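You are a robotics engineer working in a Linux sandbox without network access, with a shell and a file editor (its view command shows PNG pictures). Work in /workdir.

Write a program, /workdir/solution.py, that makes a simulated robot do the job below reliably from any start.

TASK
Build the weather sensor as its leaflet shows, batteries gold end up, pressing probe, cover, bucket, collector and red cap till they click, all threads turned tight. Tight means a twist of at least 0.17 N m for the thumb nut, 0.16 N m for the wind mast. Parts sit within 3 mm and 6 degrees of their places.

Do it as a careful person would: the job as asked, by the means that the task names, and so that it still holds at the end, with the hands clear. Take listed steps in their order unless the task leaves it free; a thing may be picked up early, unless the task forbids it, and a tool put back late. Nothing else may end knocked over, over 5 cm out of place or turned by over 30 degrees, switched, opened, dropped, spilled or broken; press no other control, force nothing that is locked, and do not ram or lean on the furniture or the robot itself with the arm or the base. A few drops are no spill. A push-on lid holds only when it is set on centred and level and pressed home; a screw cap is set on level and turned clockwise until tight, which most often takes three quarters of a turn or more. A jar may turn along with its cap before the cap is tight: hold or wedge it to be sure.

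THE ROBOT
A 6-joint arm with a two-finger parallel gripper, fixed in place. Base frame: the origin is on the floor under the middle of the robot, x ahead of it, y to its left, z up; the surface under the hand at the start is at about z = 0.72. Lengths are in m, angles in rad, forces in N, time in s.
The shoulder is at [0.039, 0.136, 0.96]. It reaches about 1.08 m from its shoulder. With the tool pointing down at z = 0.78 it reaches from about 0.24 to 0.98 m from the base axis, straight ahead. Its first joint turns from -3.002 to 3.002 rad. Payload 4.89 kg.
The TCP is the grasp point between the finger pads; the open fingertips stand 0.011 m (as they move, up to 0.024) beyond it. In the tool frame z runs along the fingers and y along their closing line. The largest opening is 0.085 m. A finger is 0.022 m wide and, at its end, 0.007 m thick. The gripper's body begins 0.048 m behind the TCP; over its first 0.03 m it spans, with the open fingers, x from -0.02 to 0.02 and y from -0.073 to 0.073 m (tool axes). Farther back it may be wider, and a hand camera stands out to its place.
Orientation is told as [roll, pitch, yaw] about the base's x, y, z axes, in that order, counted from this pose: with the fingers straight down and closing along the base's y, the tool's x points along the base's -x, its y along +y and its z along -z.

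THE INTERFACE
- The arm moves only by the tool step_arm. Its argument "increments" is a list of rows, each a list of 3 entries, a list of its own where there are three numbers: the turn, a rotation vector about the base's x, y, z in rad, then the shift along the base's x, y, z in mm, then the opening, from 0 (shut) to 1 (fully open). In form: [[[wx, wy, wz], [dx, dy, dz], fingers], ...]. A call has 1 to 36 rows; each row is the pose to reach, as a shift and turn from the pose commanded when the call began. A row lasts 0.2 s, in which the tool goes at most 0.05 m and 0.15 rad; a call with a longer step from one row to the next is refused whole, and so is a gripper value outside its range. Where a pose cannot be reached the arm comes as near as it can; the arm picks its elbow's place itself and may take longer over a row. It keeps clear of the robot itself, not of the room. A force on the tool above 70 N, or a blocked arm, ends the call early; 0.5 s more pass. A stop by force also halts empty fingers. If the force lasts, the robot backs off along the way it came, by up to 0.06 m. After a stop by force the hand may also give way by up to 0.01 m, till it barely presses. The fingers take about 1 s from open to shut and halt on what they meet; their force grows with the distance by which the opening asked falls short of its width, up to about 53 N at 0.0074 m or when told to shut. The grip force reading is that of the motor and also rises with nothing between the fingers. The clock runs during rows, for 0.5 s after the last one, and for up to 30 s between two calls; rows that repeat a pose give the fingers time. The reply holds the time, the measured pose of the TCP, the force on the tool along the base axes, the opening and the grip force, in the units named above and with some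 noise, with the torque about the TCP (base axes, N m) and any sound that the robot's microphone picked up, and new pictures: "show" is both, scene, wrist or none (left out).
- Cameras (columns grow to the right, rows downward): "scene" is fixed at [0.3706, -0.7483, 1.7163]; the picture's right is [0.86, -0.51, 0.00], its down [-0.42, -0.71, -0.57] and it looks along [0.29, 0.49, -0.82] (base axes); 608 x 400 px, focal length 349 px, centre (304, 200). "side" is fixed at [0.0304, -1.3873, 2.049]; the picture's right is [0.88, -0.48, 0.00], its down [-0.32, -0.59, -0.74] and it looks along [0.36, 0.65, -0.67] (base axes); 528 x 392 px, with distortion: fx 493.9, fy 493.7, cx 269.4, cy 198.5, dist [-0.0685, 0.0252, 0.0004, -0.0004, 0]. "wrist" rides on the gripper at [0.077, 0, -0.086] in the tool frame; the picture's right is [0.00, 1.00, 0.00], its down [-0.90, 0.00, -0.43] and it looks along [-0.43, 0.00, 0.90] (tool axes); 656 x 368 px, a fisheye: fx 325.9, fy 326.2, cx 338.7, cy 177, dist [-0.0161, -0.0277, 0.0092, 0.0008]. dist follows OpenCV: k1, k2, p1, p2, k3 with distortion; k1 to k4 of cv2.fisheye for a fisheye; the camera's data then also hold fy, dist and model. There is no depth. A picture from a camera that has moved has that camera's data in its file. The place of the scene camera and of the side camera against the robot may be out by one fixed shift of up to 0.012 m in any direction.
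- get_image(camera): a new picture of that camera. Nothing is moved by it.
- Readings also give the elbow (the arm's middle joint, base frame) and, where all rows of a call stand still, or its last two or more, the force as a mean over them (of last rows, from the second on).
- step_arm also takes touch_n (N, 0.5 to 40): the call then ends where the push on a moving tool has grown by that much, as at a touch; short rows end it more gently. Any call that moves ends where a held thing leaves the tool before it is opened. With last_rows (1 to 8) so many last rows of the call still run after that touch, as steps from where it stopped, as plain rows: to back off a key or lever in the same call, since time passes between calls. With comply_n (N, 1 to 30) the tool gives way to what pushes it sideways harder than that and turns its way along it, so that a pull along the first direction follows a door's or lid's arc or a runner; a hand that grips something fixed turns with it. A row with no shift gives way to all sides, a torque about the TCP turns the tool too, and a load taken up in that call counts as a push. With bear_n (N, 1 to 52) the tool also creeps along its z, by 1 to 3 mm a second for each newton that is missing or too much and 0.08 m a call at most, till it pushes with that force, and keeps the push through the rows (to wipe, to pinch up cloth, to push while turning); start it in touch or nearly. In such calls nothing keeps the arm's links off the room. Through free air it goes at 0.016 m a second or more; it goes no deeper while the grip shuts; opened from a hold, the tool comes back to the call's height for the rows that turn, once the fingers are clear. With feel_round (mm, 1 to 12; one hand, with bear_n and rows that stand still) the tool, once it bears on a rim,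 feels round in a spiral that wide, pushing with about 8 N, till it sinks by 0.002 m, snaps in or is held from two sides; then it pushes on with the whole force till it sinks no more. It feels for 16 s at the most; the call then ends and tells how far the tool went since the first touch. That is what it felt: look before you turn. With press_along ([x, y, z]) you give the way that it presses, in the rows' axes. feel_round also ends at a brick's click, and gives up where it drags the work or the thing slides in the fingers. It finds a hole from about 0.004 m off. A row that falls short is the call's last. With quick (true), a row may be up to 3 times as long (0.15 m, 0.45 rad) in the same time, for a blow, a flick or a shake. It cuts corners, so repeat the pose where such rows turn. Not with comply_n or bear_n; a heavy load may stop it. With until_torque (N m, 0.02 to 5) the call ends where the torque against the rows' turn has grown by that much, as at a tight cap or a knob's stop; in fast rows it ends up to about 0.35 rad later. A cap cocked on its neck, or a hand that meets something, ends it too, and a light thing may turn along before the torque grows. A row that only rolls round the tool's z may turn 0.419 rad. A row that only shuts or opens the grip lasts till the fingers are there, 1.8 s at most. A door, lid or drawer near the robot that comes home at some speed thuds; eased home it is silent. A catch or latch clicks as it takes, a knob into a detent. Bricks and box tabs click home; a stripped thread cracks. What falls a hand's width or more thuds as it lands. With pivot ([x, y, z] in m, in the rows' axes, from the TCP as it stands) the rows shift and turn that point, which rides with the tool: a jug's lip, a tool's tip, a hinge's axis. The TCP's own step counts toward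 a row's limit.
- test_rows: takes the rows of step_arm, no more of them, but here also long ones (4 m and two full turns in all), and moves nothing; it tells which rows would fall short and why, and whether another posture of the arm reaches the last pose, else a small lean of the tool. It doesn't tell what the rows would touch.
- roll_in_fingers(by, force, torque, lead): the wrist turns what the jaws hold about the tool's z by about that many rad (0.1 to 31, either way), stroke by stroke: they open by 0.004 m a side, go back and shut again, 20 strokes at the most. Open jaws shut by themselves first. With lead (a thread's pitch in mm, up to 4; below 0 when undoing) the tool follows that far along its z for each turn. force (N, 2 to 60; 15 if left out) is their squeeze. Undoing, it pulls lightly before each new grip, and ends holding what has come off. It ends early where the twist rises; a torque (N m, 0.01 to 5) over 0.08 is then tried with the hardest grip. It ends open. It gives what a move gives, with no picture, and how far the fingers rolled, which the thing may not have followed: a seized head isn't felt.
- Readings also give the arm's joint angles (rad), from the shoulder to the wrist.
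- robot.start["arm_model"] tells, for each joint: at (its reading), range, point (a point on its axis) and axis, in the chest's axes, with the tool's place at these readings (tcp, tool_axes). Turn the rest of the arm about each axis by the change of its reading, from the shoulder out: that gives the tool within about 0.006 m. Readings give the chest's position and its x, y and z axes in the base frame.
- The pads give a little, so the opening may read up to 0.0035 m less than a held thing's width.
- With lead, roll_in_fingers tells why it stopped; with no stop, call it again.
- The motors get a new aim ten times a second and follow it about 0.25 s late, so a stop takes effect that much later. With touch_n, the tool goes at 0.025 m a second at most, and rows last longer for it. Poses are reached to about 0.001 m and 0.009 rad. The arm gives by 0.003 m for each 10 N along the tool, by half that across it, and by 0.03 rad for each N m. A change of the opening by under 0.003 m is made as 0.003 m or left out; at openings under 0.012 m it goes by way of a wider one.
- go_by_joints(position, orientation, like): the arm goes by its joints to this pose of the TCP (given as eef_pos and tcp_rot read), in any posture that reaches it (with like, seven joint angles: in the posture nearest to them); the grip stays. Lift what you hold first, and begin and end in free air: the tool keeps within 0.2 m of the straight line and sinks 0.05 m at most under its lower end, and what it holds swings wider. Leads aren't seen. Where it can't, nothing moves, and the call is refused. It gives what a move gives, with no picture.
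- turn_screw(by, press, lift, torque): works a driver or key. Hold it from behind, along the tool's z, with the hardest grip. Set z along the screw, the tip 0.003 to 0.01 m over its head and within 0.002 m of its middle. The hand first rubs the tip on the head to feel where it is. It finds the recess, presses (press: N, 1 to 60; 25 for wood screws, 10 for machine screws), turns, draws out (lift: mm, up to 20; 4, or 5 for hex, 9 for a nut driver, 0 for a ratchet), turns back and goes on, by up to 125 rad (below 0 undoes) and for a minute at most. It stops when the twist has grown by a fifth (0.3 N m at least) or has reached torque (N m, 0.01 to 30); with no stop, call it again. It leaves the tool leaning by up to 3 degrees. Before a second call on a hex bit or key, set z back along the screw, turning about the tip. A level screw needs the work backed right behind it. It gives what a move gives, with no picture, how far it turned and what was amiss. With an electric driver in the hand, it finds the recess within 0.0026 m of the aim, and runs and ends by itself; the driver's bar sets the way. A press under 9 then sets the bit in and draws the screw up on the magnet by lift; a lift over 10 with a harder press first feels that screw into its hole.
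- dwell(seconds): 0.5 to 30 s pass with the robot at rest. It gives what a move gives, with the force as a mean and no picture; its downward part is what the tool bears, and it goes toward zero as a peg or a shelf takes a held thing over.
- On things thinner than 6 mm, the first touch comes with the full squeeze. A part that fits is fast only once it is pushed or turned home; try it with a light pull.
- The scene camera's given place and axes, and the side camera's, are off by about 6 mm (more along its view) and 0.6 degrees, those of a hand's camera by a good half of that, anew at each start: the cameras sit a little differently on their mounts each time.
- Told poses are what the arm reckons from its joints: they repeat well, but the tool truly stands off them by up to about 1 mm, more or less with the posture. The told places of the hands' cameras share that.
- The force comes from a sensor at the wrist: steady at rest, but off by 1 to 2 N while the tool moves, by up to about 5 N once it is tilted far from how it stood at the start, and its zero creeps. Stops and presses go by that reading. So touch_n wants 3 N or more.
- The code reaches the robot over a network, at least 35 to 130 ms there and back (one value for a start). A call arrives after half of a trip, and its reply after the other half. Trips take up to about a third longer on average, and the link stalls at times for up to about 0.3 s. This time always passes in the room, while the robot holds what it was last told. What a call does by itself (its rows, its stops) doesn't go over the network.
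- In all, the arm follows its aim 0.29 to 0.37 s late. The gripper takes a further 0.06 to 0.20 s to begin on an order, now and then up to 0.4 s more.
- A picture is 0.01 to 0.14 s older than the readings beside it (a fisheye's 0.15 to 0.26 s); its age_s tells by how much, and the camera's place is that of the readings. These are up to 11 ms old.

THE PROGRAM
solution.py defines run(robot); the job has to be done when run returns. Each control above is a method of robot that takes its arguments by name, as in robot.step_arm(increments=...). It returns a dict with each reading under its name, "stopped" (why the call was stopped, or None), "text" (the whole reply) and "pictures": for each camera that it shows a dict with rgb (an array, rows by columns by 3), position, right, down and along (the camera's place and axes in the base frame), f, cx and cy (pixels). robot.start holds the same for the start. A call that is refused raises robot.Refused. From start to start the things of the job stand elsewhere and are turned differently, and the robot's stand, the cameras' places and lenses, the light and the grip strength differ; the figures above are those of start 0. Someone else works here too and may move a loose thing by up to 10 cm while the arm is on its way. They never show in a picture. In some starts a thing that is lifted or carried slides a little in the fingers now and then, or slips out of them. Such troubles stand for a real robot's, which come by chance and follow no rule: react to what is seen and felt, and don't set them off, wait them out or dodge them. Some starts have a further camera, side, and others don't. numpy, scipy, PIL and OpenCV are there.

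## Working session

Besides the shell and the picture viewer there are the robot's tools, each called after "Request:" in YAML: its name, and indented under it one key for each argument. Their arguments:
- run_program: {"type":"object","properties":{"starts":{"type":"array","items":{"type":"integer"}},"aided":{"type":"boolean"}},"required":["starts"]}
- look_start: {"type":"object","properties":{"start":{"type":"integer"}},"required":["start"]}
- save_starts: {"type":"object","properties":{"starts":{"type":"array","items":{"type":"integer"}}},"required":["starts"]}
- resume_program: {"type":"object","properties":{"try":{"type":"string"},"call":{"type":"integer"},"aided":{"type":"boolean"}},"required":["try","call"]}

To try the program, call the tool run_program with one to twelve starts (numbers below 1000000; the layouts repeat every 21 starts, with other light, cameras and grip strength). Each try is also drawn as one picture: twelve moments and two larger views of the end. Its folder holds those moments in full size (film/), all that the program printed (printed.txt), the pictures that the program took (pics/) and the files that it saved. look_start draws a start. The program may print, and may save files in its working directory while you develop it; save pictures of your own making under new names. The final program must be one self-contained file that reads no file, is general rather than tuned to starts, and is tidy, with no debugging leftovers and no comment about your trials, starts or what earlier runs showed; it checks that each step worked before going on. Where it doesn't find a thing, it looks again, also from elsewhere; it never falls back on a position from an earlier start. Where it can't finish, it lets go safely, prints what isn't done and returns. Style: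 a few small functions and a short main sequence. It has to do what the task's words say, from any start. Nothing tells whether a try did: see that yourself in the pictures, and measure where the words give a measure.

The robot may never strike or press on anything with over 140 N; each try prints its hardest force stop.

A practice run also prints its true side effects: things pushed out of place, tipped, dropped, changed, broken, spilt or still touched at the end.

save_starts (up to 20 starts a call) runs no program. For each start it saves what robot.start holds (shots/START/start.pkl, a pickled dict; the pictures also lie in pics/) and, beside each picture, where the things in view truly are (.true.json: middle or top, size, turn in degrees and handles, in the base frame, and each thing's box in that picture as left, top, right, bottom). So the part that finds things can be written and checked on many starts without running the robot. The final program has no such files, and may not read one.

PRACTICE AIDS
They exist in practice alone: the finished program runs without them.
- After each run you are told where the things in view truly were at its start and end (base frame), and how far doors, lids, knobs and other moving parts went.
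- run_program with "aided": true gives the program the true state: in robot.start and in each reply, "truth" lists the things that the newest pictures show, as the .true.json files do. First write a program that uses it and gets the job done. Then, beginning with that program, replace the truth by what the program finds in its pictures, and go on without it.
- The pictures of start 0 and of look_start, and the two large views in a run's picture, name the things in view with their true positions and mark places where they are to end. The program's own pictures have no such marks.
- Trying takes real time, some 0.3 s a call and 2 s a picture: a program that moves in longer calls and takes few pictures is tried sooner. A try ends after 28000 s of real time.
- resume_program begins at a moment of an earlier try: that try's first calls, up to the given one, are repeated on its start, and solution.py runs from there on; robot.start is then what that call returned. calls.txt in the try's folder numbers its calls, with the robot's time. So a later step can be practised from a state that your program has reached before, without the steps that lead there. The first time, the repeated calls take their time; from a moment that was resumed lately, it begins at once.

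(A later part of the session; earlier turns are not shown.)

```bash
cd /workdir && cat src/f_plan.py
```

```text
# ---------------------------------------------------------------- planning moves and grasps

class Hold(NamedTuple):
    """A place to pinch an upright part (mm), and the ways (degrees) that the jaws may face there."""
    height: float
    width: float
    yaws: tuple = tuple(range(0, 360, 15))
    out: float = 0.0
    mounts: bool = True


class Grasp(NamedTuple):
    tool: np.ndarray
    hold: Hold
    yaw: int
    opening: float = 0.0


ACROSS, LENGTHWISE = (0, 180), (90, 270)
HOLDS = {
    'probe': [Hold(27, 15.9)], 'plate': [Hold(9, 56.2, ACROSS)], 'roof': [Hold(9, 56.2, ACROSS)],
    'nut': [Hold(11, 25)], 'battery': [Hold(42, 14)], 'cover': [Hold(40, 73.4, LENGTHWISE), Hold(40, 33.6, ACROSS, mounts=False)],
    'bucket': [Hold(20, 22, ACROSS), Hold(15, 52, LENGTHWISE, mounts=False)],
    'collector': [Hold(80, 4, out=41), Hold(80, 4, out=-41)], 'guard': [Hold(20, 14)],
    'mast': [Hold(149, 11.8), Hold(70, 22, mounts=False)],
    'vane': [Hold(20, 21.8, ACROSS)], 'rotor': [Hold(37, 21.2)], 'cap': [Hold(11, 17.6)],
}
STAND = thing('stand')
LEANS = (0, -15, 15, -30, 30, -40, 40, -45, 45, -52, 52, -58, 58)


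class Cell:
    """The arm, the loose things, the bracket with its mounted parts, and the held part (in the tool frame)."""

    def __init__(self, robot):
        self.arm = Arm(robot)
        View.mount = inverse(self.arm.pose) @ camera_pose(robot.start['pictures']['wrist'])
        self.level, self.edge, self.rounds = 0.72, None, 0
        self.loose, self.built = [], []
        self.held = self.grasp = self.source = None

    @property
    def things(self):
        return [STAND, *self.built, *self.loose]

    @property
    def bracket(self):
        return self.built[0]

    def others(self, body):
        return [other for other in self.things if other is not body]

    def replace(self, old, *new):
        self.loose = [body for body in self.loose if body is not old] + list(new)

    def move_bracket(self, pose):
        change = pose @ inverse(self.bracket.pose)
        self.built = [body.at(change @ body.pose) for body in self.built]

    def is_on_table(self, body):
        return depth_within(self.edge, body.points[:, :2]).min() > 0.01


def robot_at(joints, width):
    """The fingers, and the rest of the robot."""
    *links, tool = frames(joints)
    rest = [Body('arm', pieces, pose) for pieces, pose in zip(LINKS, links)]
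    return [hand(tool, width, slice(2))], [hand(tool, width, slice(2, None)), *rest]


def room_at(cell, tool, width, obstacles, part=None):
    """The room that the robot has at a pose where the fingers may touch the table and a part."""
    joints = joints_for(tool)
    if joints is None:
        return -1.0
    fingers, rest = robot_at(joints, width)
    table = thing('table', shift(0, 0, cell.level))
    return min(clearance(fingers, obstacles), clearance(rest, [*obstacles, table] + ([part] if part else [])))


def route(cell, goal):
    """Tool poses, a row apart, that lead to the goal through free air."""
    obstacles = [*cell.things, thing('table', shift(0, 0, cell.level))]
    widths = np.linspace(cell.arm.width, cell.arm.width if cell.held else cell.arm.asked, 3)

    @cache
    def room(joints):
        fingers, rest = robot_at(joints, widths[0])
        tool = fingers[0].pose
        riding = [cell.held.at(tool @ cell.held.pose)] if cell.held else [hand(tool, width) for width in widths[1:]]
        return clearance(fingers + rest + riding, obstacles, 0.025)

    def is_free(start, end, share):
        needed = share * min(room(start), room(end))
        way = np.linspace(start, end, 3 * len(sweep(start, end)) + 1)[1:-1]
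        return all(room(tuple(joints)) >= needed for joints in way)

    def exits(joints):
        tool = frames(joints)[3]
        inward = unit((SHOULDER - tool[:3, 3]) * (1, 1, 0))
        ways = [joints_for(shift(up * Z + back * inward) @ tool) for up, back in
                ((0.04, 0), (0.1, 0), (0.06, 0.06), (0.16, 0.03), (0.16, 0.14), (0.27, 0.1), (0.3, 0.25))]
        ways += [(joints[0], 0, 1.5, 1.5, np.pi / 2, joints[5])]
        return [tuple(way) for way in [joints, *ways] if way is not None and room(tuple(way)) > 0.018]

    def span(way):
        return sum(abs(np.diff(way, axis=0) * (5, 4, 3, 2, 2, 1)).max(1) + 0.01 * length(np.diff(way, axis=0)))

    start, end = joints_for(cell.arm.aim), tuple(joints_for(goal))
    start = tuple(cell.arm.joints if start is None else start)
    ways = sorted(((start, a, b, end) for a in exits(start) for b in exits(end)), key=span)
    for share, way in product((0.85, 0.4), ways):
        legs = [(a, b) for a, b in zip(way, way[1:]) if a != b]
        if all(is_free(a, b, share) for a, b in legs):
            return [frames(joints)[3] for a, b in legs for joints in sweep(a, b) + [b]]
    raise Trouble('no free way for the arm')


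def track(cell, start, end, radius):
    """Corners of a line over the table that keeps a load off other things and off the edge where it can."""
    heights = np.zeros(GRID.shape[:2], np.float32)
    for corners in (corners for body in cell.built + cell.loose for corners in body.corners):
        heights = np.maximum(heights, covered([corners]) * float(corners[:, 2].max() - cell.level))
    heights = cv2.dilate(heights, cv2.getStructuringElement(cv2.MORPH_ELLIPSE, (2 * int(radius / CELL) + 7,) * 2))
    inset = CELL * cv2.distanceTransform(np.uint8(covered([cell.edge])), cv2.DIST_L2, 3)
    handy = abs(length(GRID - SHOULDER[:2]) - 0.6) < 0.26
    risk = 1 + 3 * (heights > 0) + 60 * heights + 12 * np.clip(1 - inset / 0.09, 0, 1) + 10 * ~handy
    spots = np.vstack([start, end, GRID[::12, ::12][(handy & (inset > 0))[::12, ::12]]])
    legs, costs = spots - spots[:, None], 0
    for share in np.linspace(0.02, 0.98, 25):
        column, row = np.int32((spots[:, None] + share * legs - GRID[0, 0]) / CELL).transpose(2, 0, 1)
        costs += risk[row, column] * length(legs) / 25
    following, corners = dijkstra(costs + 0.03, indices=1, return_predecessors=True)[1], [0]
    while corners[-1] != 1:
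        corners.append(following[corners[-1]])
    return spots[corners]


def low_route(cell, goal):
    """Tool poses that carry the held part to the goal as low as things allow, so that it cannot fall far."""
    arm, table = cell.arm, thing('table', shift(0, 0, cell.level))

    def load(tool):
        return cell.held.at(tool @ cell.held.pose)

    def has_room(tool, margin):
        joints = joints_for(tool)
        return joints is not None and clearance([*sum(robot_at(joints, arm.width), []), load(tool)],
                                                [*cell.things, table]) >= margin

    def lowest(joints, spot):
        tool = frames(joints)[3]
        tool = laid(load(tool), spot, cell.level).pose @ inverse(cell.held.pose)
        return next((pose for height in np.arange(0.016, 0.4, 0.008) if has_room(pose := raised(tool, height), 0.015)),
                    None)

    first, last = load(arm.aim), load(goal)
    corners = track(cell, first.middle[:2], last.middle[:2], length((first.points - first.middle)[:, :2]).max())
    walked = np.r_[0, np.cumsum(length(np.diff(corners, axis=0)))]
    count = max(int(walked[-1] / 0.012), 2 * len(sweep(arm.joints, joints_for(goal)))) + 2
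    spots = np.transpose([np.interp(np.linspace(0, walked[-1], count), walked, axis) for axis in corners.T])
    poses = [arm.aim, *map(lowest, np.linspace(arm.joints, joints_for(goal), count)[1:-1], spots[1:-1]), goal]
    if any(pose is None for pose in poses):
        return None
    needed, apart = np.array([pose[2, 3] for pose in poses]), abs(np.arange(count) - np.arange(count)[:, None])
    heights = np.max(needed - 0.03 * np.maximum(apart - 1, 0), axis=1)
    poses = [raised(pose, height - pose[2, 3]) for pose, height in zip(poses, heights)]
    poses = paced([arm.aim, *poses, goal], 0.025)
    return poses if all(has_room(pose, 4 * MM) for pose in poses[1:]) else None


def standoff(part, tool):
    """How far back the hand waits so that it is clear of the part and sees it."""
    return max(0.05, 0.04 - carry(inverse(tool), part.points)[:, 2].min())


def pinches(cell, part, slant):
    """The grasps with fairly level jaws that are within reach and at most slant degrees off the part's axis."""
    for hold in HOLDS[part.kind]:
        width = hold.width * MM
        for yaw in hold.yaws:
            place = part.pose @ turn(yaw * DEG * Z) @ shift(0, hold.out * MM, hold.height * MM)
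            jaws = place[:3, 1]
            if abs(jaws[2]) < (0.5 if part.kind in PERIODS or abs(place[2, 2]) > 0.8 else 0.14):
                frame = shift(place[:3, 3]) @ turn(np.arctan2(-jaws[0], jaws[1]) * Z) @ turn(np.arcsin(jaws[2]) * X)
                for lean in LEANS:
                    tool = backed(frame @ turn(lean * DEG * Y) @ DOWN, tip(width) - 8 * MM)
                    if angle_between(-tool[:3, 2], place[:3, 2]) < (slant + 0.1) * DEG:
                        lowest = min(hand(tool, opening, slice(2)).points[:, 2].min() for opening in (width, width + 0.02))
                        tool = raised(tool, max(0, cell.level + 1.2 * MM - lowest))
                        if joints_for(tool) is not None:
                            yield Grasp(tool, hold, yaw)


def awkwardness(grasp):
    joints = joints_for(grasp.tool)
    return 6 * angle_between(-grasp.tool[:3, 2], Z) + 0.25 * abs(joints[5]) + 5 * max(0, 0.4 - joints[2])


def grasps(cell, part, obstacles, slant=180):
    """The pinches for which the arm has room, the best first."""
    options = sorted(pinches(cell, part, slant), key=awkwardness)
    for (slack, margin), grasp in product(((20, 5 * MM), (8, 1.5 * MM)), options):
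        opening = min((grasp.hold.width + slack) * MM, FULL_OPENING)
        if all(room_at(cell, backed(grasp.tool, back), opening, obstacles, part) > margin
               for back in np.linspace(0, standoff(part, grasp.tool), 3)):
            yield grasp._replace(opening=opening)


def mounting_ways(cell, seated):
    """The grasps from straight above that leave the most room and a free view with a part on its seat."""
    def merit(grasp):
        room = room_at(cell, raised(grasp.tool, 3 * MM), (grasp.hold.width + 8) * MM, cell.things)
        sight = Body('sight', [Piece('air', (grasp.tool @ View.mount)[:3, 3] / MM, seated.points / MM)], shift(0.03 * Z))
        return min(room, 10 * MM) - 2 * MM * awkwardness(grasp) - 6 * MM * (clearance([sight], cell.built) < 0)

    ways = [(merit(grasp), grasp) for grasp in pinches(cell, seated, 5) if grasp.hold.mounts]
    ways.sort(key=lambda way: -way[0])
    return [grasp for score, grasp in ways if score > ways[0][0] - 2 * MM]


def mounting_grasps(cell, part, obstacles, ways):
    """The grasps on a part that suit one of the mounting ways, and the part's turn on its seat then."""
    for grasp, way in ((grasp, way) for grasp in grasps(cell, part, obstacles, 8) for way in ways):
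        if way.hold == grasp.hold and (way.yaw - grasp.yaw) % PERIODS.get(part.kind, 15) == 0:
            yield grasp, turn((way.yaw - grasp.yaw) * DEG * Z)


def roomy_spots(cell, part, obstacles):
    """Places on the table, well within reach, that have room around them and make for short ways."""
    spots = np.mgrid[0:1:0.02, -0.9:0.9:0.02].reshape(2, -1).T
    margins = np.min([depth_within(cell.edge, spots)]
                     + [-depth_within(body.points[:, :2], spots) for body in obstacles], axis=0)
    ways = length(spots - part.middle[:2]) + length(spots - cell.bracket.middle[:2])
    scores = (np.minimum(margins, 0.09) - 0.04 * ways
              - 0.5 * np.maximum(abs(length(spots - SHOULDER[:2]) - 0.62) - 0.18, 0))
    scores[margins < 0.035] = -np.inf
    for _ in range(16):
        if np.isfinite(scores.max()):
            spot = spots[np.argmax(scores)]
            scores[length(spots - spot) < 0.06] = -np.inf
            yield spot


def rests_from(part, grasp):
    """The part turned in the ways that it can be set down from a grasp.

    A part that cannot lie on its side is turned over by setting it on its edge, past the point of balance.
    """
    back, jaws = (part.pose[:3, :3].T @ grasp.tool[:3, axis] * sign for axis, sign in ((2, -1), (1, 1)))
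    ups = [(turn(np.r_[rest, 0] * DEG) @ turn(spin * DEG * Z))[2, :3] for rest in RESTS.get(part.kind, [])
           for spin in range(0, 360, PERIODS.get(part.kind, 15) if rest != UPSIDE_DOWN else 360)]
    ups = [up for up in (Z, *ups) if angle_between(up, back) < 59 * DEG and abs(up @ jaws) < 0.13]
    if not any(up[2] > -0.5 for up in ups) and angle_between(Z, back) < 130 * DEG:
        ups += [carry(turn(unit(np.cross(back, Z)) * lean * DEG), back) for lean in (78, 70, 62)]
    return [part.at(plumb(part.pose[:3, :3] @ up) @ part.pose) for up in ups]


def set_downs(cell, attitude, relative, grasp, obstacles, spots):
    """A part as it could be set down at the spots by a tool that is posed relative to it."""
    start = joints_for(grasp.tool)
    for spot in spots:
        options = [laid(attitude.at(turn(yaw * DEG * Z) @ attitude.pose), spot, cell.level) for yaw in range(0, 360, 20)]
        reached = [(placed, joints) for placed in options if (joints := joints_for(placed.pose @ relative)) is not None]
        for placed, _ in sorted(reached, key=lambda option: length(option[1] - start)):
            tool = placed.pose @ relative
            ways = (tool, raised(tool, 0.03), backed(tool, standoff(placed, tool)))
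            if (clearance([placed], obstacles) > 0.015 and cell.is_on_table(placed)
                    and all(room_at(cell, way, grasp.opening, obstacles, placed) > 6 * MM for way in ways)):
                yield placed


def is_handy(cell, part, obstacles, ways):
    """Whether a part that rests like this can be mounted, or else be turned further towards upright."""
    tilt = angle_between(part.pose[:3, 2], Z) / DEG
    if tilt < 5:
        return any(mounting_grasps(cell, part, obstacles, ways))
    return tilt < 75 or any(grasps(cell, part, obstacles, 46 if tilt < 100 else 123))


def regrasp_plan(cell, part, ways):
    """A grasp, and a way to set the part down from which it is easier to mount; or None."""
    obstacles = cell.others(part)
    spots = list(roomy_spots(cell, part, obstacles))
    options = [(grasp, attitude) for grasp in grasps(cell, part, obstacles) for attitude in rests_from(part, grasp)]
    for _, group in groupby(sorted(options, key=tilt_left), key=tilt_left):
        for grasp, attitude in islice(group, 8):
            relative = inverse(part.pose) @ grasp.tool
            for placed in islice(set_downs(cell, attitude, relative, grasp, obstacles, spots), 40):
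                if is_handy(cell, placed, obstacles, ways):
                    return grasp, placed
    return None


def tilt_left(option):
    return round(angle_between(option[1].pose[:3, 2], Z) / (10 * DEG))


def drag_plan(cell, part, ways):
    """A pose for the shut fingertips on top of a part, and a shift that brings the part into reach; or None."""
    obstacles, top = cell.others(part), np.r_[part.core.mean(0)[:2], part.core[1, 2]]
    tight = min(clearance([part], obstacles), 4 * MM) - 0.5 * MM
    tools = [tool for lean in (30, 42, 52, 58) for heading in (0, 25, -25, 90, -90)
             if room_at(cell, tool := fingertips_on(top, heading, lean), 0, obstacles, part) > 4 * MM
             and room_at(cell, backed(tool, 0.06), 0, obstacles, part) > 4 * MM]
    inward = unit((SHOULDER - top) * (1, 1, 0))
    for distance, bearing in product((0.04, 0.07, 0.11, 0.16), (0, 30, -30, 60, -60, 90, -90, 120, -120, 150, -150, 180)):
        moves = [shift(share * distance * carry(turn(bearing * DEG * Z), inward)) for share in np.linspace(0.1, 1, 10)]
        end = part.at(moves[-1] @ part.pose)
        if (cell.is_on_table(end) and clearance([end], obstacles) > 0.01
                and all(clearance([part.at(move @ part.pose)], obstacles) > tight for move in moves)
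                and all(any(grasps(cell, laid(end.at(turn(yaw * DEG * Z) @ end.pose), end.middle[:2], cell.level),
                                   obstacles)) for yaw in (-10, 10))):
            for tool in tools:
                if all(room_at(cell, move @ tool, 0, obstacles) > 4 * MM for move in moves):
                    return tool, moves[-1]
    return None


def facing(target, distance, heading, lean):
    """The tool pointed at a target: heading degrees off the way from the robot, leaning that way."""
    bearing = np.arctan2(*(target - SHOULDER)[1::-1]) + heading * DEG
    return backed(shift(target) @ turn(bearing * Z) @ turn(-lean * DEG * Y) @ DOWN, distance)


def fingertips_on(point, heading, lean):
    """The tool with the lower edge of its shut fingertips on a point."""
    return facing(point, tip(0), heading, lean) @ shift(-11 * MM * X)
```

```bash
cd /workdir && cat src/g_look.py src/h_handle.py src/i_build.py
```

```text
# ---------------------------------------------------------------- looking around

OVERHEAD = 0.38
SEARCH_ORDER = ('leaflet', 'roof', 'collector', 'plate', 'mast', 'cover', 'rotor', 'guard', 'vane', 'bucket',
                'probe', 'nut', 'cap', 'battery', 'block')


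def run_through(cell, poses, **options):
    stop = cell.arm.follow(poses, **options)
    if stop:
        raise Trouble(stop)


def travel(cell, goal, width=None):
    """Goes to a pose through free air."""
    if width is not None:
        cell.arm.asked = width
    if joints_for(goal) is None:
        raise Trouble('a place is out of reach')
    run_through(cell, cell.held and low_route(cell, goal) or route(cell, goal))


def look(cell):
    cell.arm.follow([cell.arm.aim], show='wrist')
    return View(cell.arm.reading, cell.arm.pose)


def tour(cell, stations):
    """Pictures from those tool poses that the open hand can get to."""
    for tool in stations:
        if room_at(cell, tool, FULL_OPENING, cell.things) > 0.015:
            with suppress(Trouble):
                travel(cell, tool, FULL_OPENING)
                yield look(cell)


def overview(cell):
    """Pictures of the whole table from high above, from other places each time."""
    skew, cell.rounds = 9 * np.sin(2.0 * cell.rounds), cell.rounds + 1
    arcs = ((0.46, 10, np.linspace(77, -77, 8)), (0.70, 0, np.linspace(-90, 90, 10)))
    centre = shift(*SHOULDER[:2], cell.level + OVERHEAD)
    return list(tour(cell, [centre @ turn((bearing + skew) * DEG * Z) @ shift(radius * X) @ turn(lean * DEG * Y) @ DOWN
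                            for radius, lean, bearings in arcs for bearing in bearings]))


def find_bracket(cell, survey):
    """Finds the bracket, with all that is mounted on it."""
    model = thing('bracket')
    if cell.built:
        back = inverse(cell.bracket.pose)
        model = Body('bracket', [Piece(piece.colour, carry(back, corners) / MM) for body in cell.built
                                 for piece, corners in zip(body.pieces, body.corners)], np.eye(4))
    matches = survey.matches(model, 1, []) + [survey.verify(model.at(old.pose), []) for old in cell.built[:1]]
    merit, bracket = max(matches, key=lambda match: match[0], default=(0, None))
    if merit < SURE:
        raise Trouble('the bracket is not to be seen')
    cell.built = cell.built or [model]
    cell.move_bracket(bracket.pose)


def calibrate(cell, views):
    """Finds the bracket, and measures on it how the camera sits on the hand and how high the table is."""
    survey = Survey(views, cell.level)
    find_bracket(cell, survey)
    cell.loose = [body for _, body in survey.matches(thing('leaflet'), 1, cell.built)[:1]]
    ends = carry(cell.bracket.pose, np.array([(-0.12, 0, 0.04), (0.12, 0, 0.04)]))
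    views = views + list(tour(cell, [facing(end, 0.17, heading, 0) for end, headings in
                                     zip(ends, ((-100, 0, 100), (100, 0, -100))) for heading in headings]))
    bracket, _ = fit(cell.bracket, views, cell.loose, ON_TABLE + np.r_[3 * MM * Z, 0, 0, 0], mounting=MOUNTING)
    cell.move_bracket(bracket.pose)
    cell.level, cell.edge = bracket.pose[2, 3], survey.edge


def take_stock(cell, survey, kinds):
    """Finds the loose things of the given kinds. Clear matches come first, as they explain others away."""
    cell.loose = []
    for needed, kind in product((SURE, LIKELY), SEARCH_ORDER):
        count = kinds.count(kind) - sum(body.kind == kind for body in cell.loose)
        if count:
            matches = survey.matches(thing(kind), count, cell.built + cell.loose)[:count]
            cell.loose += [body for merit, body in matches if merit > needed]


def close_views(cell, part):
    """Pictures of a part from up to four sides; of a lying part, two of them face its ends."""
    heading = (np.arctan2(*part.pose[1::-1, 2]) - np.arctan2(*(part.middle - SHOULDER)[1::-1])) / DEG
    heading *= abs(part.pose[2, 2]) < 0.8
    distance = 0.08 + 0.5 * np.ptp(part.points, axis=0).max()
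    return [view for side in range(0, 360, 90) for view in islice(tour(cell, [
        facing(part.middle, distance, heading + side + aside, lean)
        for lean, aside in product((30, 10, 45, -10, 58), (0, 30, -30, 55, -55))]), 1)]


def inspect(cell, part):
    """Looks closely at a part and settles how it lies; returns it."""
    views, others = close_views(cell, part), cell.others(part)
    if not views:
        raise Trouble(f'the {part.kind} is out of sight')
    survey = Survey(views, cell.level, cell.edge)
    leads = [part] + [body for _, body in survey.matches(thing(part.kind), 1, others)[:1]]
    leads += [lead.at(shift(lead.core.mean(0)) @ turn(np.pi * Z) @ shift(-lead.core.mean(0)) @ lead.pose)
              for lead in leads if abs(lead.pose[2, 2]) < 0.8]
    merit, seen = max((survey.verify(lead, others) for lead in leads),
                      key=lambda match: match[0] + (part.kind == 'cover') * hollowness(views, match[1], others))
    if merit < LIKELY:
        raise Trouble(f'the {part.kind} is not where it was')
    (flat, flat_share), (leaning, share) = (fit(seen, views, others, play) for play in (ON_TABLE, PROPPED))
    seen = leaning if share > flat_share + 0.15 and abs(leaning.points - flat.points)[:, 2].max() > 3 * MM else flat
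    cell.replace(part, seen)
    return seen


# ---------------------------------------------------------------- handling parts

def check_grip(cell):
    if not -4 * MM < cell.arm.width - cell.grasp.hold.width * MM < 3 * MM:
        raise Trouble(f'the {cell.held.kind} is not properly in the fingers')


def measure_held(cell, view):
    """Measures how the part sits in the fingers now. It is taken to have slid only where that clearly shows."""
    check_grip(cell)
    part = cell.held.at(view.tool @ cell.held.pose)
    kept, kept_share = fit(part, [view], cell.things, 0.1 * IN_FINGERS, view.tool, reaches=(2, 2))
    slid, slid_share = fit(part, [view], cell.things, IN_FINGERS, view.tool)
    part = slid if slid_share > kept_share + 0.12 else kept
    cell.held = part.at(inverse(view.tool) @ part.pose)
    return part


def approach(cell, part, tool, opening):
    """Goes near a part and looks at it once more; returns the part and the tool pose, both corrected."""
    travel(cell, backed(tool, standoff(part, tool)), opening)
    seen, share = fit(part, [look(cell)], cell.others(part))
    if share < 0.3:
        raise Trouble(f'the {part.kind} is not where it was')
    cell.replace(part, seen)
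    return seen, seen.pose @ inverse(part.pose) @ tool


def pick(cell, part, grasp):
    arm = cell.arm
    part, tool = approach(cell, part, grasp.tool, grasp.opening)
    arm.line(backed(tool, 0.025))
    arm.line(tool, 5 * MM, touch_n=6)
    if length(gap(arm.pose, tool)[:3]) > 4 * MM:
        raise Trouble(f'the fingers cannot get at the {part.kind}')
    arm.grip(0)
    cell.replace(part)
    view = look(cell)
    part, _ = fit(part, [view], cell.things, 0.15 * ON_TABLE, reaches=(6, 4, 2, 2))
    cell.held, cell.grasp, cell.source = part.at(inverse(view.tool) @ part.pose), grasp, part
    check_grip(cell)
    run_through(cell, paced([arm.aim, backed(tool, 0.022)], 0.012))


def release(cell, part, opening):
    """Lets go of a part that stands, and backs off."""
    arm = cell.arm
    arm.grip(opening)
    cell.held = None
    arm.line(backed(arm.aim, standoff(part, arm.aim)), 0.02)


def set_down(cell, placed):
    arm = cell.arm
    travel(cell, raised(placed.pose, 0.018) @ inverse(cell.held.pose))
    measure_held(cell, look(cell))
    tool = placed.pose @ inverse(cell.held.pose)
    run_through(cell, paced([arm.aim, raised(tool, 8 * MM)], 0.01))
    arm.line(raised(tool, -4 * MM), 2 * MM, touch_n=3)
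    check_grip(cell)
    release(cell, placed, cell.grasp.opening)
    cell.loose.append(placed)
    return placed


def drag(cell, part, tool, move):
    """Presses lightly on top of a part and slides it over the table."""
    arm = cell.arm
    part, tool = approach(cell, part, tool, 0.04)
    arm.grip(0)
    arm.line(raised(tool, 8 * MM), 0.02)
    arm.line(raised(tool, -0.012), 3 * MM, touch_n=4)
    arm.follow([arm.aim] * 3 + paced([arm.aim, move @ arm.aim], 5 * MM), bear_n=9, press_along=[0, 0, -1])
    arm.note(arm.reading)
    moved = part.at(shift(gap(tool, arm.aim)[:3] * (1, 1, 0)) @ part.pose)
    cell.replace(part, moved)
    arm.line(backed(raised(arm.aim, 0.015), 0.05), 0.02)
    return moved


def fetch(cell, seated):
    """Gets a part into the fingers so that it can be mounted; returns its turn on the seat."""
    ways = mounting_ways(cell, seated)
    parts = [body for body in cell.loose if body.kind == seated.kind]
    if not parts:
        raise Trouble(f'no {seated.kind} is to be seen')
    part = min(parts, key=lambda body: (not any(mounting_grasps(cell, body, cell.others(body), ways)),
                                        length(body.middle - seated.middle)))
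    if not part.upright:
        part = inspect(cell, part)
    for _ in range(6):
        for grasp, twist in mounting_grasps(cell, part, cell.others(part), ways):
            pick(cell, part, grasp)
            return twist
        if plan := regrasp_plan(cell, part, ways):
            pick(cell, part, plan[0])
            part = inspect(cell, set_down(cell, plan[1]))
        elif plan := drag_plan(cell, part, ways):
            part = inspect(cell, drag(cell, part, *plan))
        else:
            break
    raise Trouble(f'the {part.kind} cannot be taken')


# ---------------------------------------------------------------- mounting

class Step(NamedTuple):
    """A part, its place on the bracket, and the height of what it goes over or into (mm)."""
    kind: str
    place: tuple
    mouth: float
    yaw: float = 0.0
    clicks: bool = False
    thread: tuple = ()
    proud: float = 1.0
    drop: float = 0.0

    def seat(self, cell):
        return cell.bracket.pose @ shift(np.array(self.place) * MM) @ turn(self.yaw * DEG * Z)


STEPS = [
    Step('probe', (-135, 0, 40), 49, clicks=True, proud=6),
    Step('plate', (-135, 0, 40), 142, proud=5, drop=5),
    *[Step('plate', (-135, 0, z), 142) for z in (55, 70, 85, 100)],
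    Step('roof', (-135, 0, 115), 142),
    *[Step('nut', (x, 0, 129), 142, thread=(1.0, 0.25), proud=6) for x in (-169, -101)],
    *[Step('battery', (-35, y, 40), 66) for y in (0, -21, 21)],
    Step('cover', (-35, 0, 40), 90, yaw=90, clicks=True),
    Step('bucket', (135, 0, 40), 49, clicks=True),
    Step('collector', (135, 0, 40), 68, clicks=True),
    Step('guard', (135, 0, 107.4), 126),
    Step('mast', (37, 0, 40), 57, thread=(1.5, 0.22), proud=6),
    Step('vane', (37, 0, 171), 249),
    Step('rotor', (37, 0, 197.8), 249),
    Step('cap', (37, 0, 245.2), 249, clicks=True),
]


def line_up(cell, pose):
    """Brings the held part to a pose, more exactly than one move does."""
    arm = cell.arm
    run_through(cell, paced([arm.aim, pose @ inverse(cell.held.pose)], 0.01), touch_n=8)
    for _ in range(6):
        miss = gap(arm.pose @ cell.held.pose, pose)
        if length(miss[:2]) < 0.3 * MM and abs(miss[3:]).max() < 0.4 * DEG:
            return
        aim = nudge(arm.aim, miss * (0.6, 0.6, 0, 0.4, 0.4, 0.4))
        run_through(cell, [shift(2 * MM, 2 * MM, 2 * MM) @ aim, aim])


def height_over(cell, seat):
    return (cell.arm.pose @ cell.held.pose)[2, 3] - seat[2, 3]


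def slide_home(cell, step, seat):
    """Lowers the held part and feels for the way where it catches; tells whether it got to its seat."""
    arm = cell.arm
    home = (step.proud + 2) * MM
    for _ in range(3):
        depth = height_over(cell, seat) - (step.drop or -5) * MM
        arm.line(raised(arm.aim, -depth), 4 * MM, touch_n=5)
        check_grip(cell)
        caught = height_over(cell, seat)
        if caught > home or step.kind == 'probe':
            arm.follow([arm.aim] * 3, bear_n=8, feel_round=3)
            arm.note(arm.reading)
        if height_over(cell, seat) <= home or height_over(cell, seat) > caught - 1.5 * MM:
            break
    return height_over(cell, seat) <= home


def insert(cell, step, twist):
    """Measures the held part and the bracket in one picture, and puts the part on its seat."""
    rise = (step.mouth - step.place[2]) * MM
    for _ in range(4):
        travel(cell, raised(step.seat(cell) @ twist, rise + 0.02) @ inverse(cell.held.pose))
        view = look(cell)
        part = measure_held(cell, view)
        bracket, share = fit(cell.bracket, [view], [*cell.others(cell.bracket), part], reaches=(5, 3, 2, 2))
        if share < 0.45:
            raise Trouble('the bracket is not where it was')
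        cell.move_bracket(bracket.pose)
        seat = step.seat(cell) @ twist
        line_up(cell, raised(seat, rise + 3 * MM))
        if slide_home(cell, step, seat):
            return thing(step.kind, seat)
        cell.arm.line(raised(cell.arm.aim, rise + 0.015 - height_over(cell, seat)), 0.01)
    raise Trouble(f'the {step.kind} does not go on')


def press(arm, *forces):
    """Presses harder and harder till a click is heard."""
    for force in forces:
        if not arm.clicked:
            arm.follow([arm.aim] * 8, bear_n=force)
            arm.note(arm.reading)


def press_with_fingertips(cell, part):
    """Presses on the top of a part, on both sides of its axis."""
    arm, top = cell.arm, part.points[part.points[:, 2] > part.points[:, 2].max() - MM]
    width = max(0, 2 * length(top[:, :2] - part.pose[:2, 3]).max() - 0.011) * (part.kind == 'collector')
    tool = shift(*part.pose[:2, 3], top[0, 2] + tip(width)) @ turn(np.arctan2(-arm.aim[0, 1], arm.aim[1, 1]) * Z) @ DOWN
    arm.line(raised(tool, 0.02), width=width)
    arm.grip(width)
    arm.line(raised(tool, -5 * MM), 4 * MM, touch_n=5)
    press(arm, 25, 40, 52)
    arm.line(raised(tool, 0.04), 0.02)


def tighten(cell, part, lead, torque):
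    """Turns a part on its thread till it is tight."""
    arm = cell.arm
    for _ in range(6):
        text = arm.note(arm.robot.roll_in_fingers(by=31, force=15, torque=torque, lead=lead))
        arm.asked = arm.width
        if 'rose to the torque' in text:
            return
    raise Trouble(f'the {part.kind} does not get tight')


def confirm(cell, part):
    """Checks by eye that a part sits on its seat."""
    seen, share = fit(part, [look(cell)], cell.things, np.array([3, 3, 5, 0, 0, 0]) * MM, reaches=(6, 4, 2, 2))


def mount(cell, step):
    arm = cell.arm
    twist = fetch(cell, thing(step.kind, step.seat(cell)))
    arm.clicked = False
    part = insert(cell, step, twist)
    if step.thread:
        tighten(cell, part, *step.thread)
    elif step.clicks and not cell.grasp.hold.out:
        press(arm, 25, 40)
    release(cell, part, min((cell.grasp.hold.width + 8) * MM, FULL_OPENING))
    if step.clicks and not arm.clicked:
        press_with_fingertips(cell, part)
        if not arm.clicked:
            raise Trouble(f'the {step.kind} does not click')
    confirm(cell, part)
    cell.built.append(part)


def let_go(cell):
    """Puts a part that is still in the fingers back where it came from, and opens them."""
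    if cell.held:
        with suppress(Trouble):
            check_grip(cell)
            set_down(cell, cell.source)
    cell.held = None


def get_bearings(cell, steps):
    """Finds the bracket and the parts that are yet to be mounted."""
    views = overview(cell)
    if cell.edge is None:
        calibrate(cell, views)
        survey = Survey(views, cell.level, cell.edge)
    else:
        survey = Survey(views, cell.level, cell.edge)
        find_bracket(cell, survey)
    before = cell.loose
    take_stock(cell, survey, ['leaflet', 'block', *[step.kind for step in steps]])
    for part in cell.loose if cell.rounds > 1 else ():
        if part.kind in HOLDS and not any(old.kind == part.kind and length(old.middle - part.middle) < 5 * MM
                                          for old in before):
            with suppress(Trouble):
                inspect(cell, part)


def complete(cell, steps):
    """Does the first of the steps. After a mishap it looks for everything anew and tries again."""
    for attempt in range(TRIES):
        try:
            if attempt or not cell.built:
                get_bearings(cell, steps)
            return mount(cell, steps[0])
        except Trouble as trouble:
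            print(f'{steps[0].kind}: {trouble}')
            let_go(cell)
    raise Trouble('giving up')


TRIES = 6


def run(robot):
    cell, steps = Cell(robot), list(STEPS)
    cell.arm.line(raised(cell.arm.aim, cell.level + OVERHEAD - cell.arm.aim[2, 3]))
    try:
        while steps:
            complete(cell, steps)
            steps.pop(0)
    except (Trouble, robot.Refused):
        print('Not done:', ', '.join(step.kind for step in steps))
```

```bash
cd /workdir && cat dev/spy.py dev/state.py dev/p1.py build.sh dev/tr.sh dev/hand.py dev/showlog.py dev/w1.py; ls runs | tail -5
```

```text
# ======== development only
import pickle, time, sys, base64, zlib, warnings, builtins, traceback
warnings.filterwarnings('ignore','Gimbal')
LOG=[]; CALLS=[0]; CELLS=[None]; CHECK={}; TRACE=[]; NOTES=[]
STD={'t','eef_pos','tcp_rot','wrist_force','mean force','wrist_torque','opening','grip_force','joint angles','elbow',"joints allow a turn about the tool's z of",'chest position','chest axes','truth'}
def trace(*a): TRACE.append(' '.join(map(str,a)))
def print(*a):
    t=' '.join(map(str,a)); trace('!!',t); NOTES.append(f'#{CALLS[0]} '+t[:70])
def show(pose): return f"({pose[0,3]*1e3:.1f},{pose[1,3]*1e3:.1f},{pose[2,3]*1e3-720:.1f}) {np.round(Rotation.from_matrix(pose[:3,:3]).as_euler('ZYX',degrees=True),1).tolist()}"
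def mmdeg(g): return np.round(g*[1e3,1e3,1e3,1/DEG,1/DEG,1/DEG],1).tolist()
def caller():
    f=sys._getframe(2); names=[]
    while f and len(names)<2:
        if f.f_code.co_name not in('follow','line','grip','call','run_through','wrapped','<module>','<genexpr>','<listcomp>'): names.append(f.f_code.co_name)
        f=f.f_back
    return '<'.join(names)
class Spy:
    def __init__(s,robot): s.robot=robot; s.start=robot.start; s.Refused=robot.Refused
    def __getattr__(s,name):
        def call(**k):
            who=caller(); cell=CELLS[0]
            try: l=getattr(s.robot,name)(**k)
            except s.Refused as e: trace('REFUSED',who,e); raise
            CALLS[0]+=1
            if 'eef_pos' in l:
                extra=[x.replace('the force on the tool changed by as much as was asked','TOUCH').split('; the commanded pose')[0][:300] for x in l['text'].split('\n') if x and x.split(':')[0] not in STD]
                opts={a:b for a,b in k.items() if a not in('increments','show')}
                if extra or opts or who.split('<')[0] not in('look','travel'):
                    p=l['eef_pos']; trace(f"  #{CALLS[0]} {who} {opts or ''} t={l['t']:.0f} ({p[0]*1e3:.1f},{p[1]*1e3:.1f},{p[2]*1e3-720:.1f}) F={np.round(l['wrist_force'],1).tolist()} Tz={l['wrist_torque'][2]} w={l['opening']*1e3:.1f} g={l['grip_force']:.0f}",*extra)
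            if l.get('truth') and cell and cell.held and l.get('pictures'):
                tool=Arm(type('R',(),dict(start=l))).pose; P=carry(tool@cell.held.pose,np.array([(0,0,0),(0,0,SHAPES[cell.held.kind][0].points[:,2].max())])); own=thing(cell.held.kind).points; c=carry(tool@cell.held.pose,(own.min(0)+own.max(0))/2)
                t=min(l['truth'] if isinstance(l['truth'],list) else l['truth']['things'],key=lambda t:length(np.array(t['centre'])-c))
                if length(np.array(t['centre'])-c)<.03: trace('   truth',t['name'][:12],'in tool',((np.array(t['centre'])-c)@tool[:3,:3]*1e3).round(1).tolist(),'tilt',t.get('tilt'))
            if l.get('pictures') and cell:
                r=dict(l); r['pictures']={n:{**p,'rgb':cv2.imencode('.png',p['rgb'])[1]} for n,p in l['pictures'].items()}
                LOG.append(dict(call=CALLS[0],tag=who,reply=r,mount=View.mount,things=[(b.kind,b.pose) for b in cell.things],held=cell.held and (cell.held.kind,cell.held.pose)))
            return l
        return call
_fit=fit
def fit(body,views,others,*a,**k):
    new,q=_fit(body,views,others,*a,**k); who=sys._getframe(1).f_code.co_name
    if who!='verify':
        g=gap(body.pose,new.pose)
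        if who=='pick': a=(0,views[0].tool)
        if len(a)>1 and a[1] is not None: g=(g.reshape(2,3)@a[1][:3,:3]).ravel()
        trace(f'  fit {who} {body.kind} q={q:.2f} moved {mmdeg(g)} pic {len(LOG)-1}'+(f' mount {(View.mount[:3,3]*1e3).round(1)}' if 'mounting' in k else ''))
    return new,q
def wrap(name,before=None,after=None,space=None):
    f=getattr(space,name) if space else globals()[name]
    def wrapped(*a,**k):
        if before: before(*a,**k)
        r=f(*a,**k)
        if after: after(r,*a,**k)
        return r
    setattr(space,name,wrapped) if space else globals().__setitem__(name,wrapped)
def checkpoint(cell,tag):
    d={k:v for k,v in vars(cell).items() if k not in('arm','loose','built','held','source','grasp')}; kp=lambda b:b and (b.kind,b.pose)
    CHECK[CALLS[0]]=dict(tag=tag,loose=[kp(b) for b in cell.loose],built=[kp(b) for b in cell.built],mount=View.mount,rest=d,asked=cell.arm.asked)
    trace(f'== {tag} {STEPS[tag].kind if tag!="end" else ""} at call {CALLS[0]} real {time.time()-T0:.0f}s cpu {time.process_time():.0f}s'); dump(False)
def restore(cell):
    c=pickle.loads(zlib.decompress(base64.b64decode(STATE))); CALLS[0]=c['call']
    cell.loose,cell.built=[[thing(*t) for t in c[k]] for k in('loose','built')]; View.mount=c['mount']; vars(cell).update(c['rest']); cell.arm.asked=c['asked']
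    return c['tag']
def dump(full=True):
    open('trace.txt','w').write('\n'.join(TRACE)+'\n')
    if full: pickle.dump(dict(log=LOG,check=CHECK),open('log.pkl','wb'))
wrap('mount',lambda cell,step:checkpoint(cell,STEPS.index(step)))
wrap('matches',None,lambda r,s,m,n,k:trace('  matches',m.kind,[(round(float(q),2),*(b.middle[:2]*1e3).round().astype(int).tolist(),round(b.pose[2,2])) for q,b in r]),Survey)
wrap('verify',None,lambda r,s,b,k:len(s.views)<6 and sys._getframe(3).f_code.co_name=='inspect' and trace('  verify',b.kind,round(r[0],2),(r[1].middle*1e3).round(),r[1].pose[:3,2].round(2),'pic',len(LOG)-1),Survey)
wrap('hollowness',None,lambda r,v,b,o:b.kind=='cover' and trace('   hollow',round(float(r),2)))
wrap('low_route',None,lambda r,cell,g:trace('  low_route',r and (len(r),[round((p[2,3]-.72)*1e3) for p in r[::2]])))
wrap('drag',lambda cell,part,tool,move:trace(' drag',part.kind,show(tool),(move[:2,3]*1e3).round()))
wrap('set_down',lambda cell,placed:trace('  set_down',placed.kind,show(placed.pose)))
wrap('pick',lambda cell,part,g:trace(f' pick {part.kind} r={length(part.middle[:2]-SHOULDER[:2]):.3f} up={part.pose[2,2]:.0f} lean={np.arccos(min(1,-g.tool[2,2]))/DEG:.0f} open={g.opening*1e3:.0f} hold={g.hold.width}'))
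wrap('slide_home',None,lambda r,cell,step,seat:trace('   foot',r,mmdeg(gap(seat,cell.arm.pose@cell.held.pose))))
_run=run; _Cell=Cell
class Cell(_Cell):
    def __init__(s,robot): super().__init__(robot); CELLS[0]=s
def resumed(robot):
    cell=Cell(robot); steps=STEPS[restore(cell):LAST]
    while steps: complete(cell,STEPS[STEPS.index(steps[0]):]); steps.pop(0)
def run(robot):
    try: (resumed if STATE else _run)(Spy(robot))
    except Exception as e: trace(traceback.format_exc()); NOTES.append('CRASH '+repr(e)[:100])
    finally:
        checkpoint(CELLS[0],'end'); dump(); builtins.print(f'built {len(CELLS[0].built)-1}/20',*NOTES[-7:],sep='; ')
T0=time.time(); STATE=None; LAST=None
import sys,pickle,zlib,base64
d=pickle.load(open(f'/workdir/runs/{sys.argv[1]}/log.pkl','rb'))['check']
if len(sys.argv)<3: print({k:v['tag'] for k,v in d.items()}); sys.exit()
c=d[int(sys.argv[2])]; c['call']=int(sys.argv[2])
if len(sys.argv)>3: c['tag']=int(sys.argv[3])
print(f"STATE={base64.b64encode(zlib.compress(pickle.dumps(c)))!r}")
"""offline planner study on detected worlds"""
import sys,time; sys.path.insert(0,'/workdir/dev')
from sv import *
class R: start=pickle.load(open('/workdir/shots/0/start.pkl','rb'))
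def at(cell,tool,w):
    cell.arm.reading={**cell.arm.reading,'joint angles':np.insert(joints_for(tool),2,0),'opening':w}; cell.arm.aim=tool
def carried(cell,part,g,goal):
    cell.replace(part); cell.held=part.at(inverse(g.tool)@part.pose); at(cell,backed(g.tool,.022),g.hold.width*MM); t=time.time()
    r=low_route(cell,goal@inverse(cell.held.pose)); cell.held=None; STAT.append((time.time()-t,len(r) if r else 0)); return '' if r else '^'
def study(cell,steps):
  out=[]
  for step in steps:
    seated=thing(step.kind,step.seat(cell)); ways=mounting_ways(cell,seated); parts=[b for b in cell.loose if b.kind==step.kind]
    if not parts: out.append(f'{step.kind}:MISSING'); continue
    part=min(parts,key=lambda body:(not any(mounting_grasps(cell,body,cell.others(body),ways)),length(body.middle-seated.middle)))
    r=length(part.middle[:2]-SHOULDER[:2]); n=''
    for _ in range(5):
        g=next(mounting_grasps(cell,part,cell.others(part),ways),None)
        if g: n+=carried(cell,part,g[0],raised(seated.pose@g[1],(step.mouth-step.place[2]+20)*MM)); break
        if plan:=regrasp_plan(cell,part,ways):
            n+=f"[{angle_between(plan[1].pose[:3,2],Z)/DEG:.0f}/{np.arccos(min(1,-plan[0].tool[2,2]))/DEG:.0f}]"+carried(cell,part,plan[0],raised(plan[1].pose,.018)); part=plan[1]
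            if .1<part.pose[2,2]<.99: part=laid(part.at(plumb(part.pose[:3,2])@part.pose),part.middle[:2],cell.level)
            cell.loose.append(part)
        elif plan:=drag_plan(cell,part,ways): n+=f'D{length(plan[1][:3,3])*1e3:.0f}'; new=part.at(plan[1]@part.pose); cell.replace(part,new); part=new
        else: n+='FAIL'; break
    if n and n!='[0/40]': out.append(f'{step.kind[:5]}@{r:.2f}:{n}')
    cell.replace(part); cell.built.append(seated)
  return out
def world(s):
    W=pickle.load(open(f'/workdir/v/world{s}.pkl','rb')); cell=Cell(R); cell.edge=W['edge']; T=[thing(*t) for t in W['things']]
    cell.built=[t for t in T if t.kind=='bracket']; cell.loose=[t for t in T if t.kind!='bracket']; return cell
STAT=[]
if __name__=='__main__':
  for s in sys.argv[1:]:
    t0=time.time(); cell=world(s.rstrip('uf'))
    if s[-1] in 'uf':
        cell.loose=[laid(b.at(b.pose@turn(np.r_[RESTS[b.kind][-1 if s[-1]=='u' else 0],0]*DEG)),b.middle[:2],cell.level) if b.kind in RESTS and b.upright else b for b in cell.loose]
    out=study(cell,STEPS); print(s,f'{time.time()-t0:.0f}s',np.max(STAT,0).round(1),' '.join(out),flush=True)
#!/bin/bash
# usage: build.sh out.py [extra files]
out=$1; shift
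cat /workdir/src/[a-y]_*.py "$@" > $out
#!/bin/bash
# tr.sh RUN from to : compact trace between two call numbers
awk -v a=${2:-0} -v b=${3:-99999} '{ if (match($0,/^  #[0-9]+/)) n=substr($0,4,RLENGTH-3)+0; if (n>=a && n<=b) print }' /workdir/runs/$1/trace.txt | grep -v -e matches -e 'line_up<insert  ' -e 'release<' -e 'pick<fetch  ' | sed -e 's/the tool went since the first touch/went/; s/stopped in row [0-9]*: //; s/<fetch//; s/<insert//; s/<mount//; s/ Tz=[-0-9.]*//' | cut -c1-${CUT:-200}
"""one line per carry: in-hand fits against the truth"""
import sys,re
for run in sys.argv[1:]:
    line=''; print(run)
    for l in open(f'/workdir/runs/{run}/trace.txt'):
        l=l.strip()
        if l.startswith('pick '): print(line) if line else 0; line=' '+l.split()[1][:5]+' '+l.split()[4][5:]
        elif l.startswith('fit pick'): m=re.search(r'q=(\S+) moved \[(.*?), (.*?), .*?, .*?, .*?, (.*?)\]',l); line+=f' g{m[1][1:]}({m[2]},{m[3]})'
        elif l.startswith('truth'): line+=' T'+re.search(r'\[.*?\]',l)[0].replace(' ','')+(l.split('tilt')[1] if float(l.split('tilt')[1])%90>1 else '')
        elif l.startswith('fit measure_held'):
            m=re.search(r'q=(\S+) moved \[(.*?)\]',l); v=m[2].split(', ')
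            line+=f' {m[1][1:]}' if not line.endswith('|') else f'{m[1][1:]}({v[0]},{v[1]},{v[2]};{v[4]},{v[5]})'
            if not line.endswith(')'): line+='|'
        elif l.startswith('foot'): v=re.search(r'\[(.*?)\]',l)[1].split(', '); line+=f" {'ok' if 'True' in l else 'STUCK'}{v[2]}"
        elif 'feel_round' in l: line+=' f'
        elif 'bear_n' in l: line+=' p'+re.search(r"bear_n': (\d+)",l)[1]+('t' if 'tips' in l else '')
        elif l.startswith('fit confirm'): m=re.search(r'q=(\S+) moved \[(.*?), (.*?), (.*?),',l); line+=f' c{m[1][1:]}({m[2]},{m[3]},{m[4]})'
        elif l.startswith('!!'): line+=' !!'+l[2:50]
    print(line)
import sys,pickle; sys.path[:0]=['/workdir','/workdir/dev']
import lib as L, cam as K, viz, numpy as np, cv2
from lib import *
def load(run):
    log=pickle.load(open(f'/workdir/runs/{run}/log.pkl','rb'))['log']
    for e in log:
        for p in e['reply']['pictures'].values(): p['rgb']=cv2.imdecode(p['rgb'],1)
    for e in log:
        if abs(e['mount'][:3,3]).max()<.02: e['mount']=inverse(viz.mkview(L,log[0]['reply']).tool)@camera_pose(log[0]['reply']['pictures']['wrist'])@e['mount']
    return log
if __name__=='__main__':
    log=load(sys.argv[1]); full='full' in sys.argv; raw='raw' in sys.argv
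    sel=[]
    for a in sys.argv[2:]:
        if ':' in a: sel+=list(range(len(log)))[slice(*[int(x) if x else None for x in a.split(':')])]
        elif a.lstrip('-').isdigit(): sel.append(int(a))
    ims=[];lab=[]
    for i in sel:
        e=log[i]; View.mount=e['mount']; v=viz.mkview(L,e['reply']); T=[thing(k,p) for k,p in e['things'] if k not in('stand','leaflet','block')]
        if e['held']: T=[thing(e['held'][0],v.tool@e['held'][1])]+T
        at=carry(v.tool,np.array([0,0,.055])); T=[] if raw else T
        ims.append(viz.overlay(L,v,T,at=at,w=656,h=368,s=1) if full else viz.overlay(L,v,T,at=at,w=300,h=250,s=1.3 if len(sel)>6 else 1.7)); lab.append(f"{i} #{e['call']} {e['tag'][5:]}")
    K.sheet(ims,2 if full else 4 if len(sel)>6 else 3,'/workdir/v/a.png',lab)
"""saves the first complete world of runs for the planner study"""
import sys,pickle
for run in sys.argv[1:]:
    c=[c for c in pickle.load(open(f'/workdir/runs/{run}/log.pkl','rb'))['check'].values()][0]
    pickle.dump(dict(things=c['built']+c['loose'],edge=c['rest']['edge']),open(f"/workdir/v/world{run.split('start')[1]}.pkl",'wb'))
015_start7
016_start0
016_start2
016_start4
016_start7
```

```bash
cd /workdir && ./build.sh dev/lib.py && ./build.sh solution.py dev/spy.py && python -c "import solution"
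```

```text
(no output)
```

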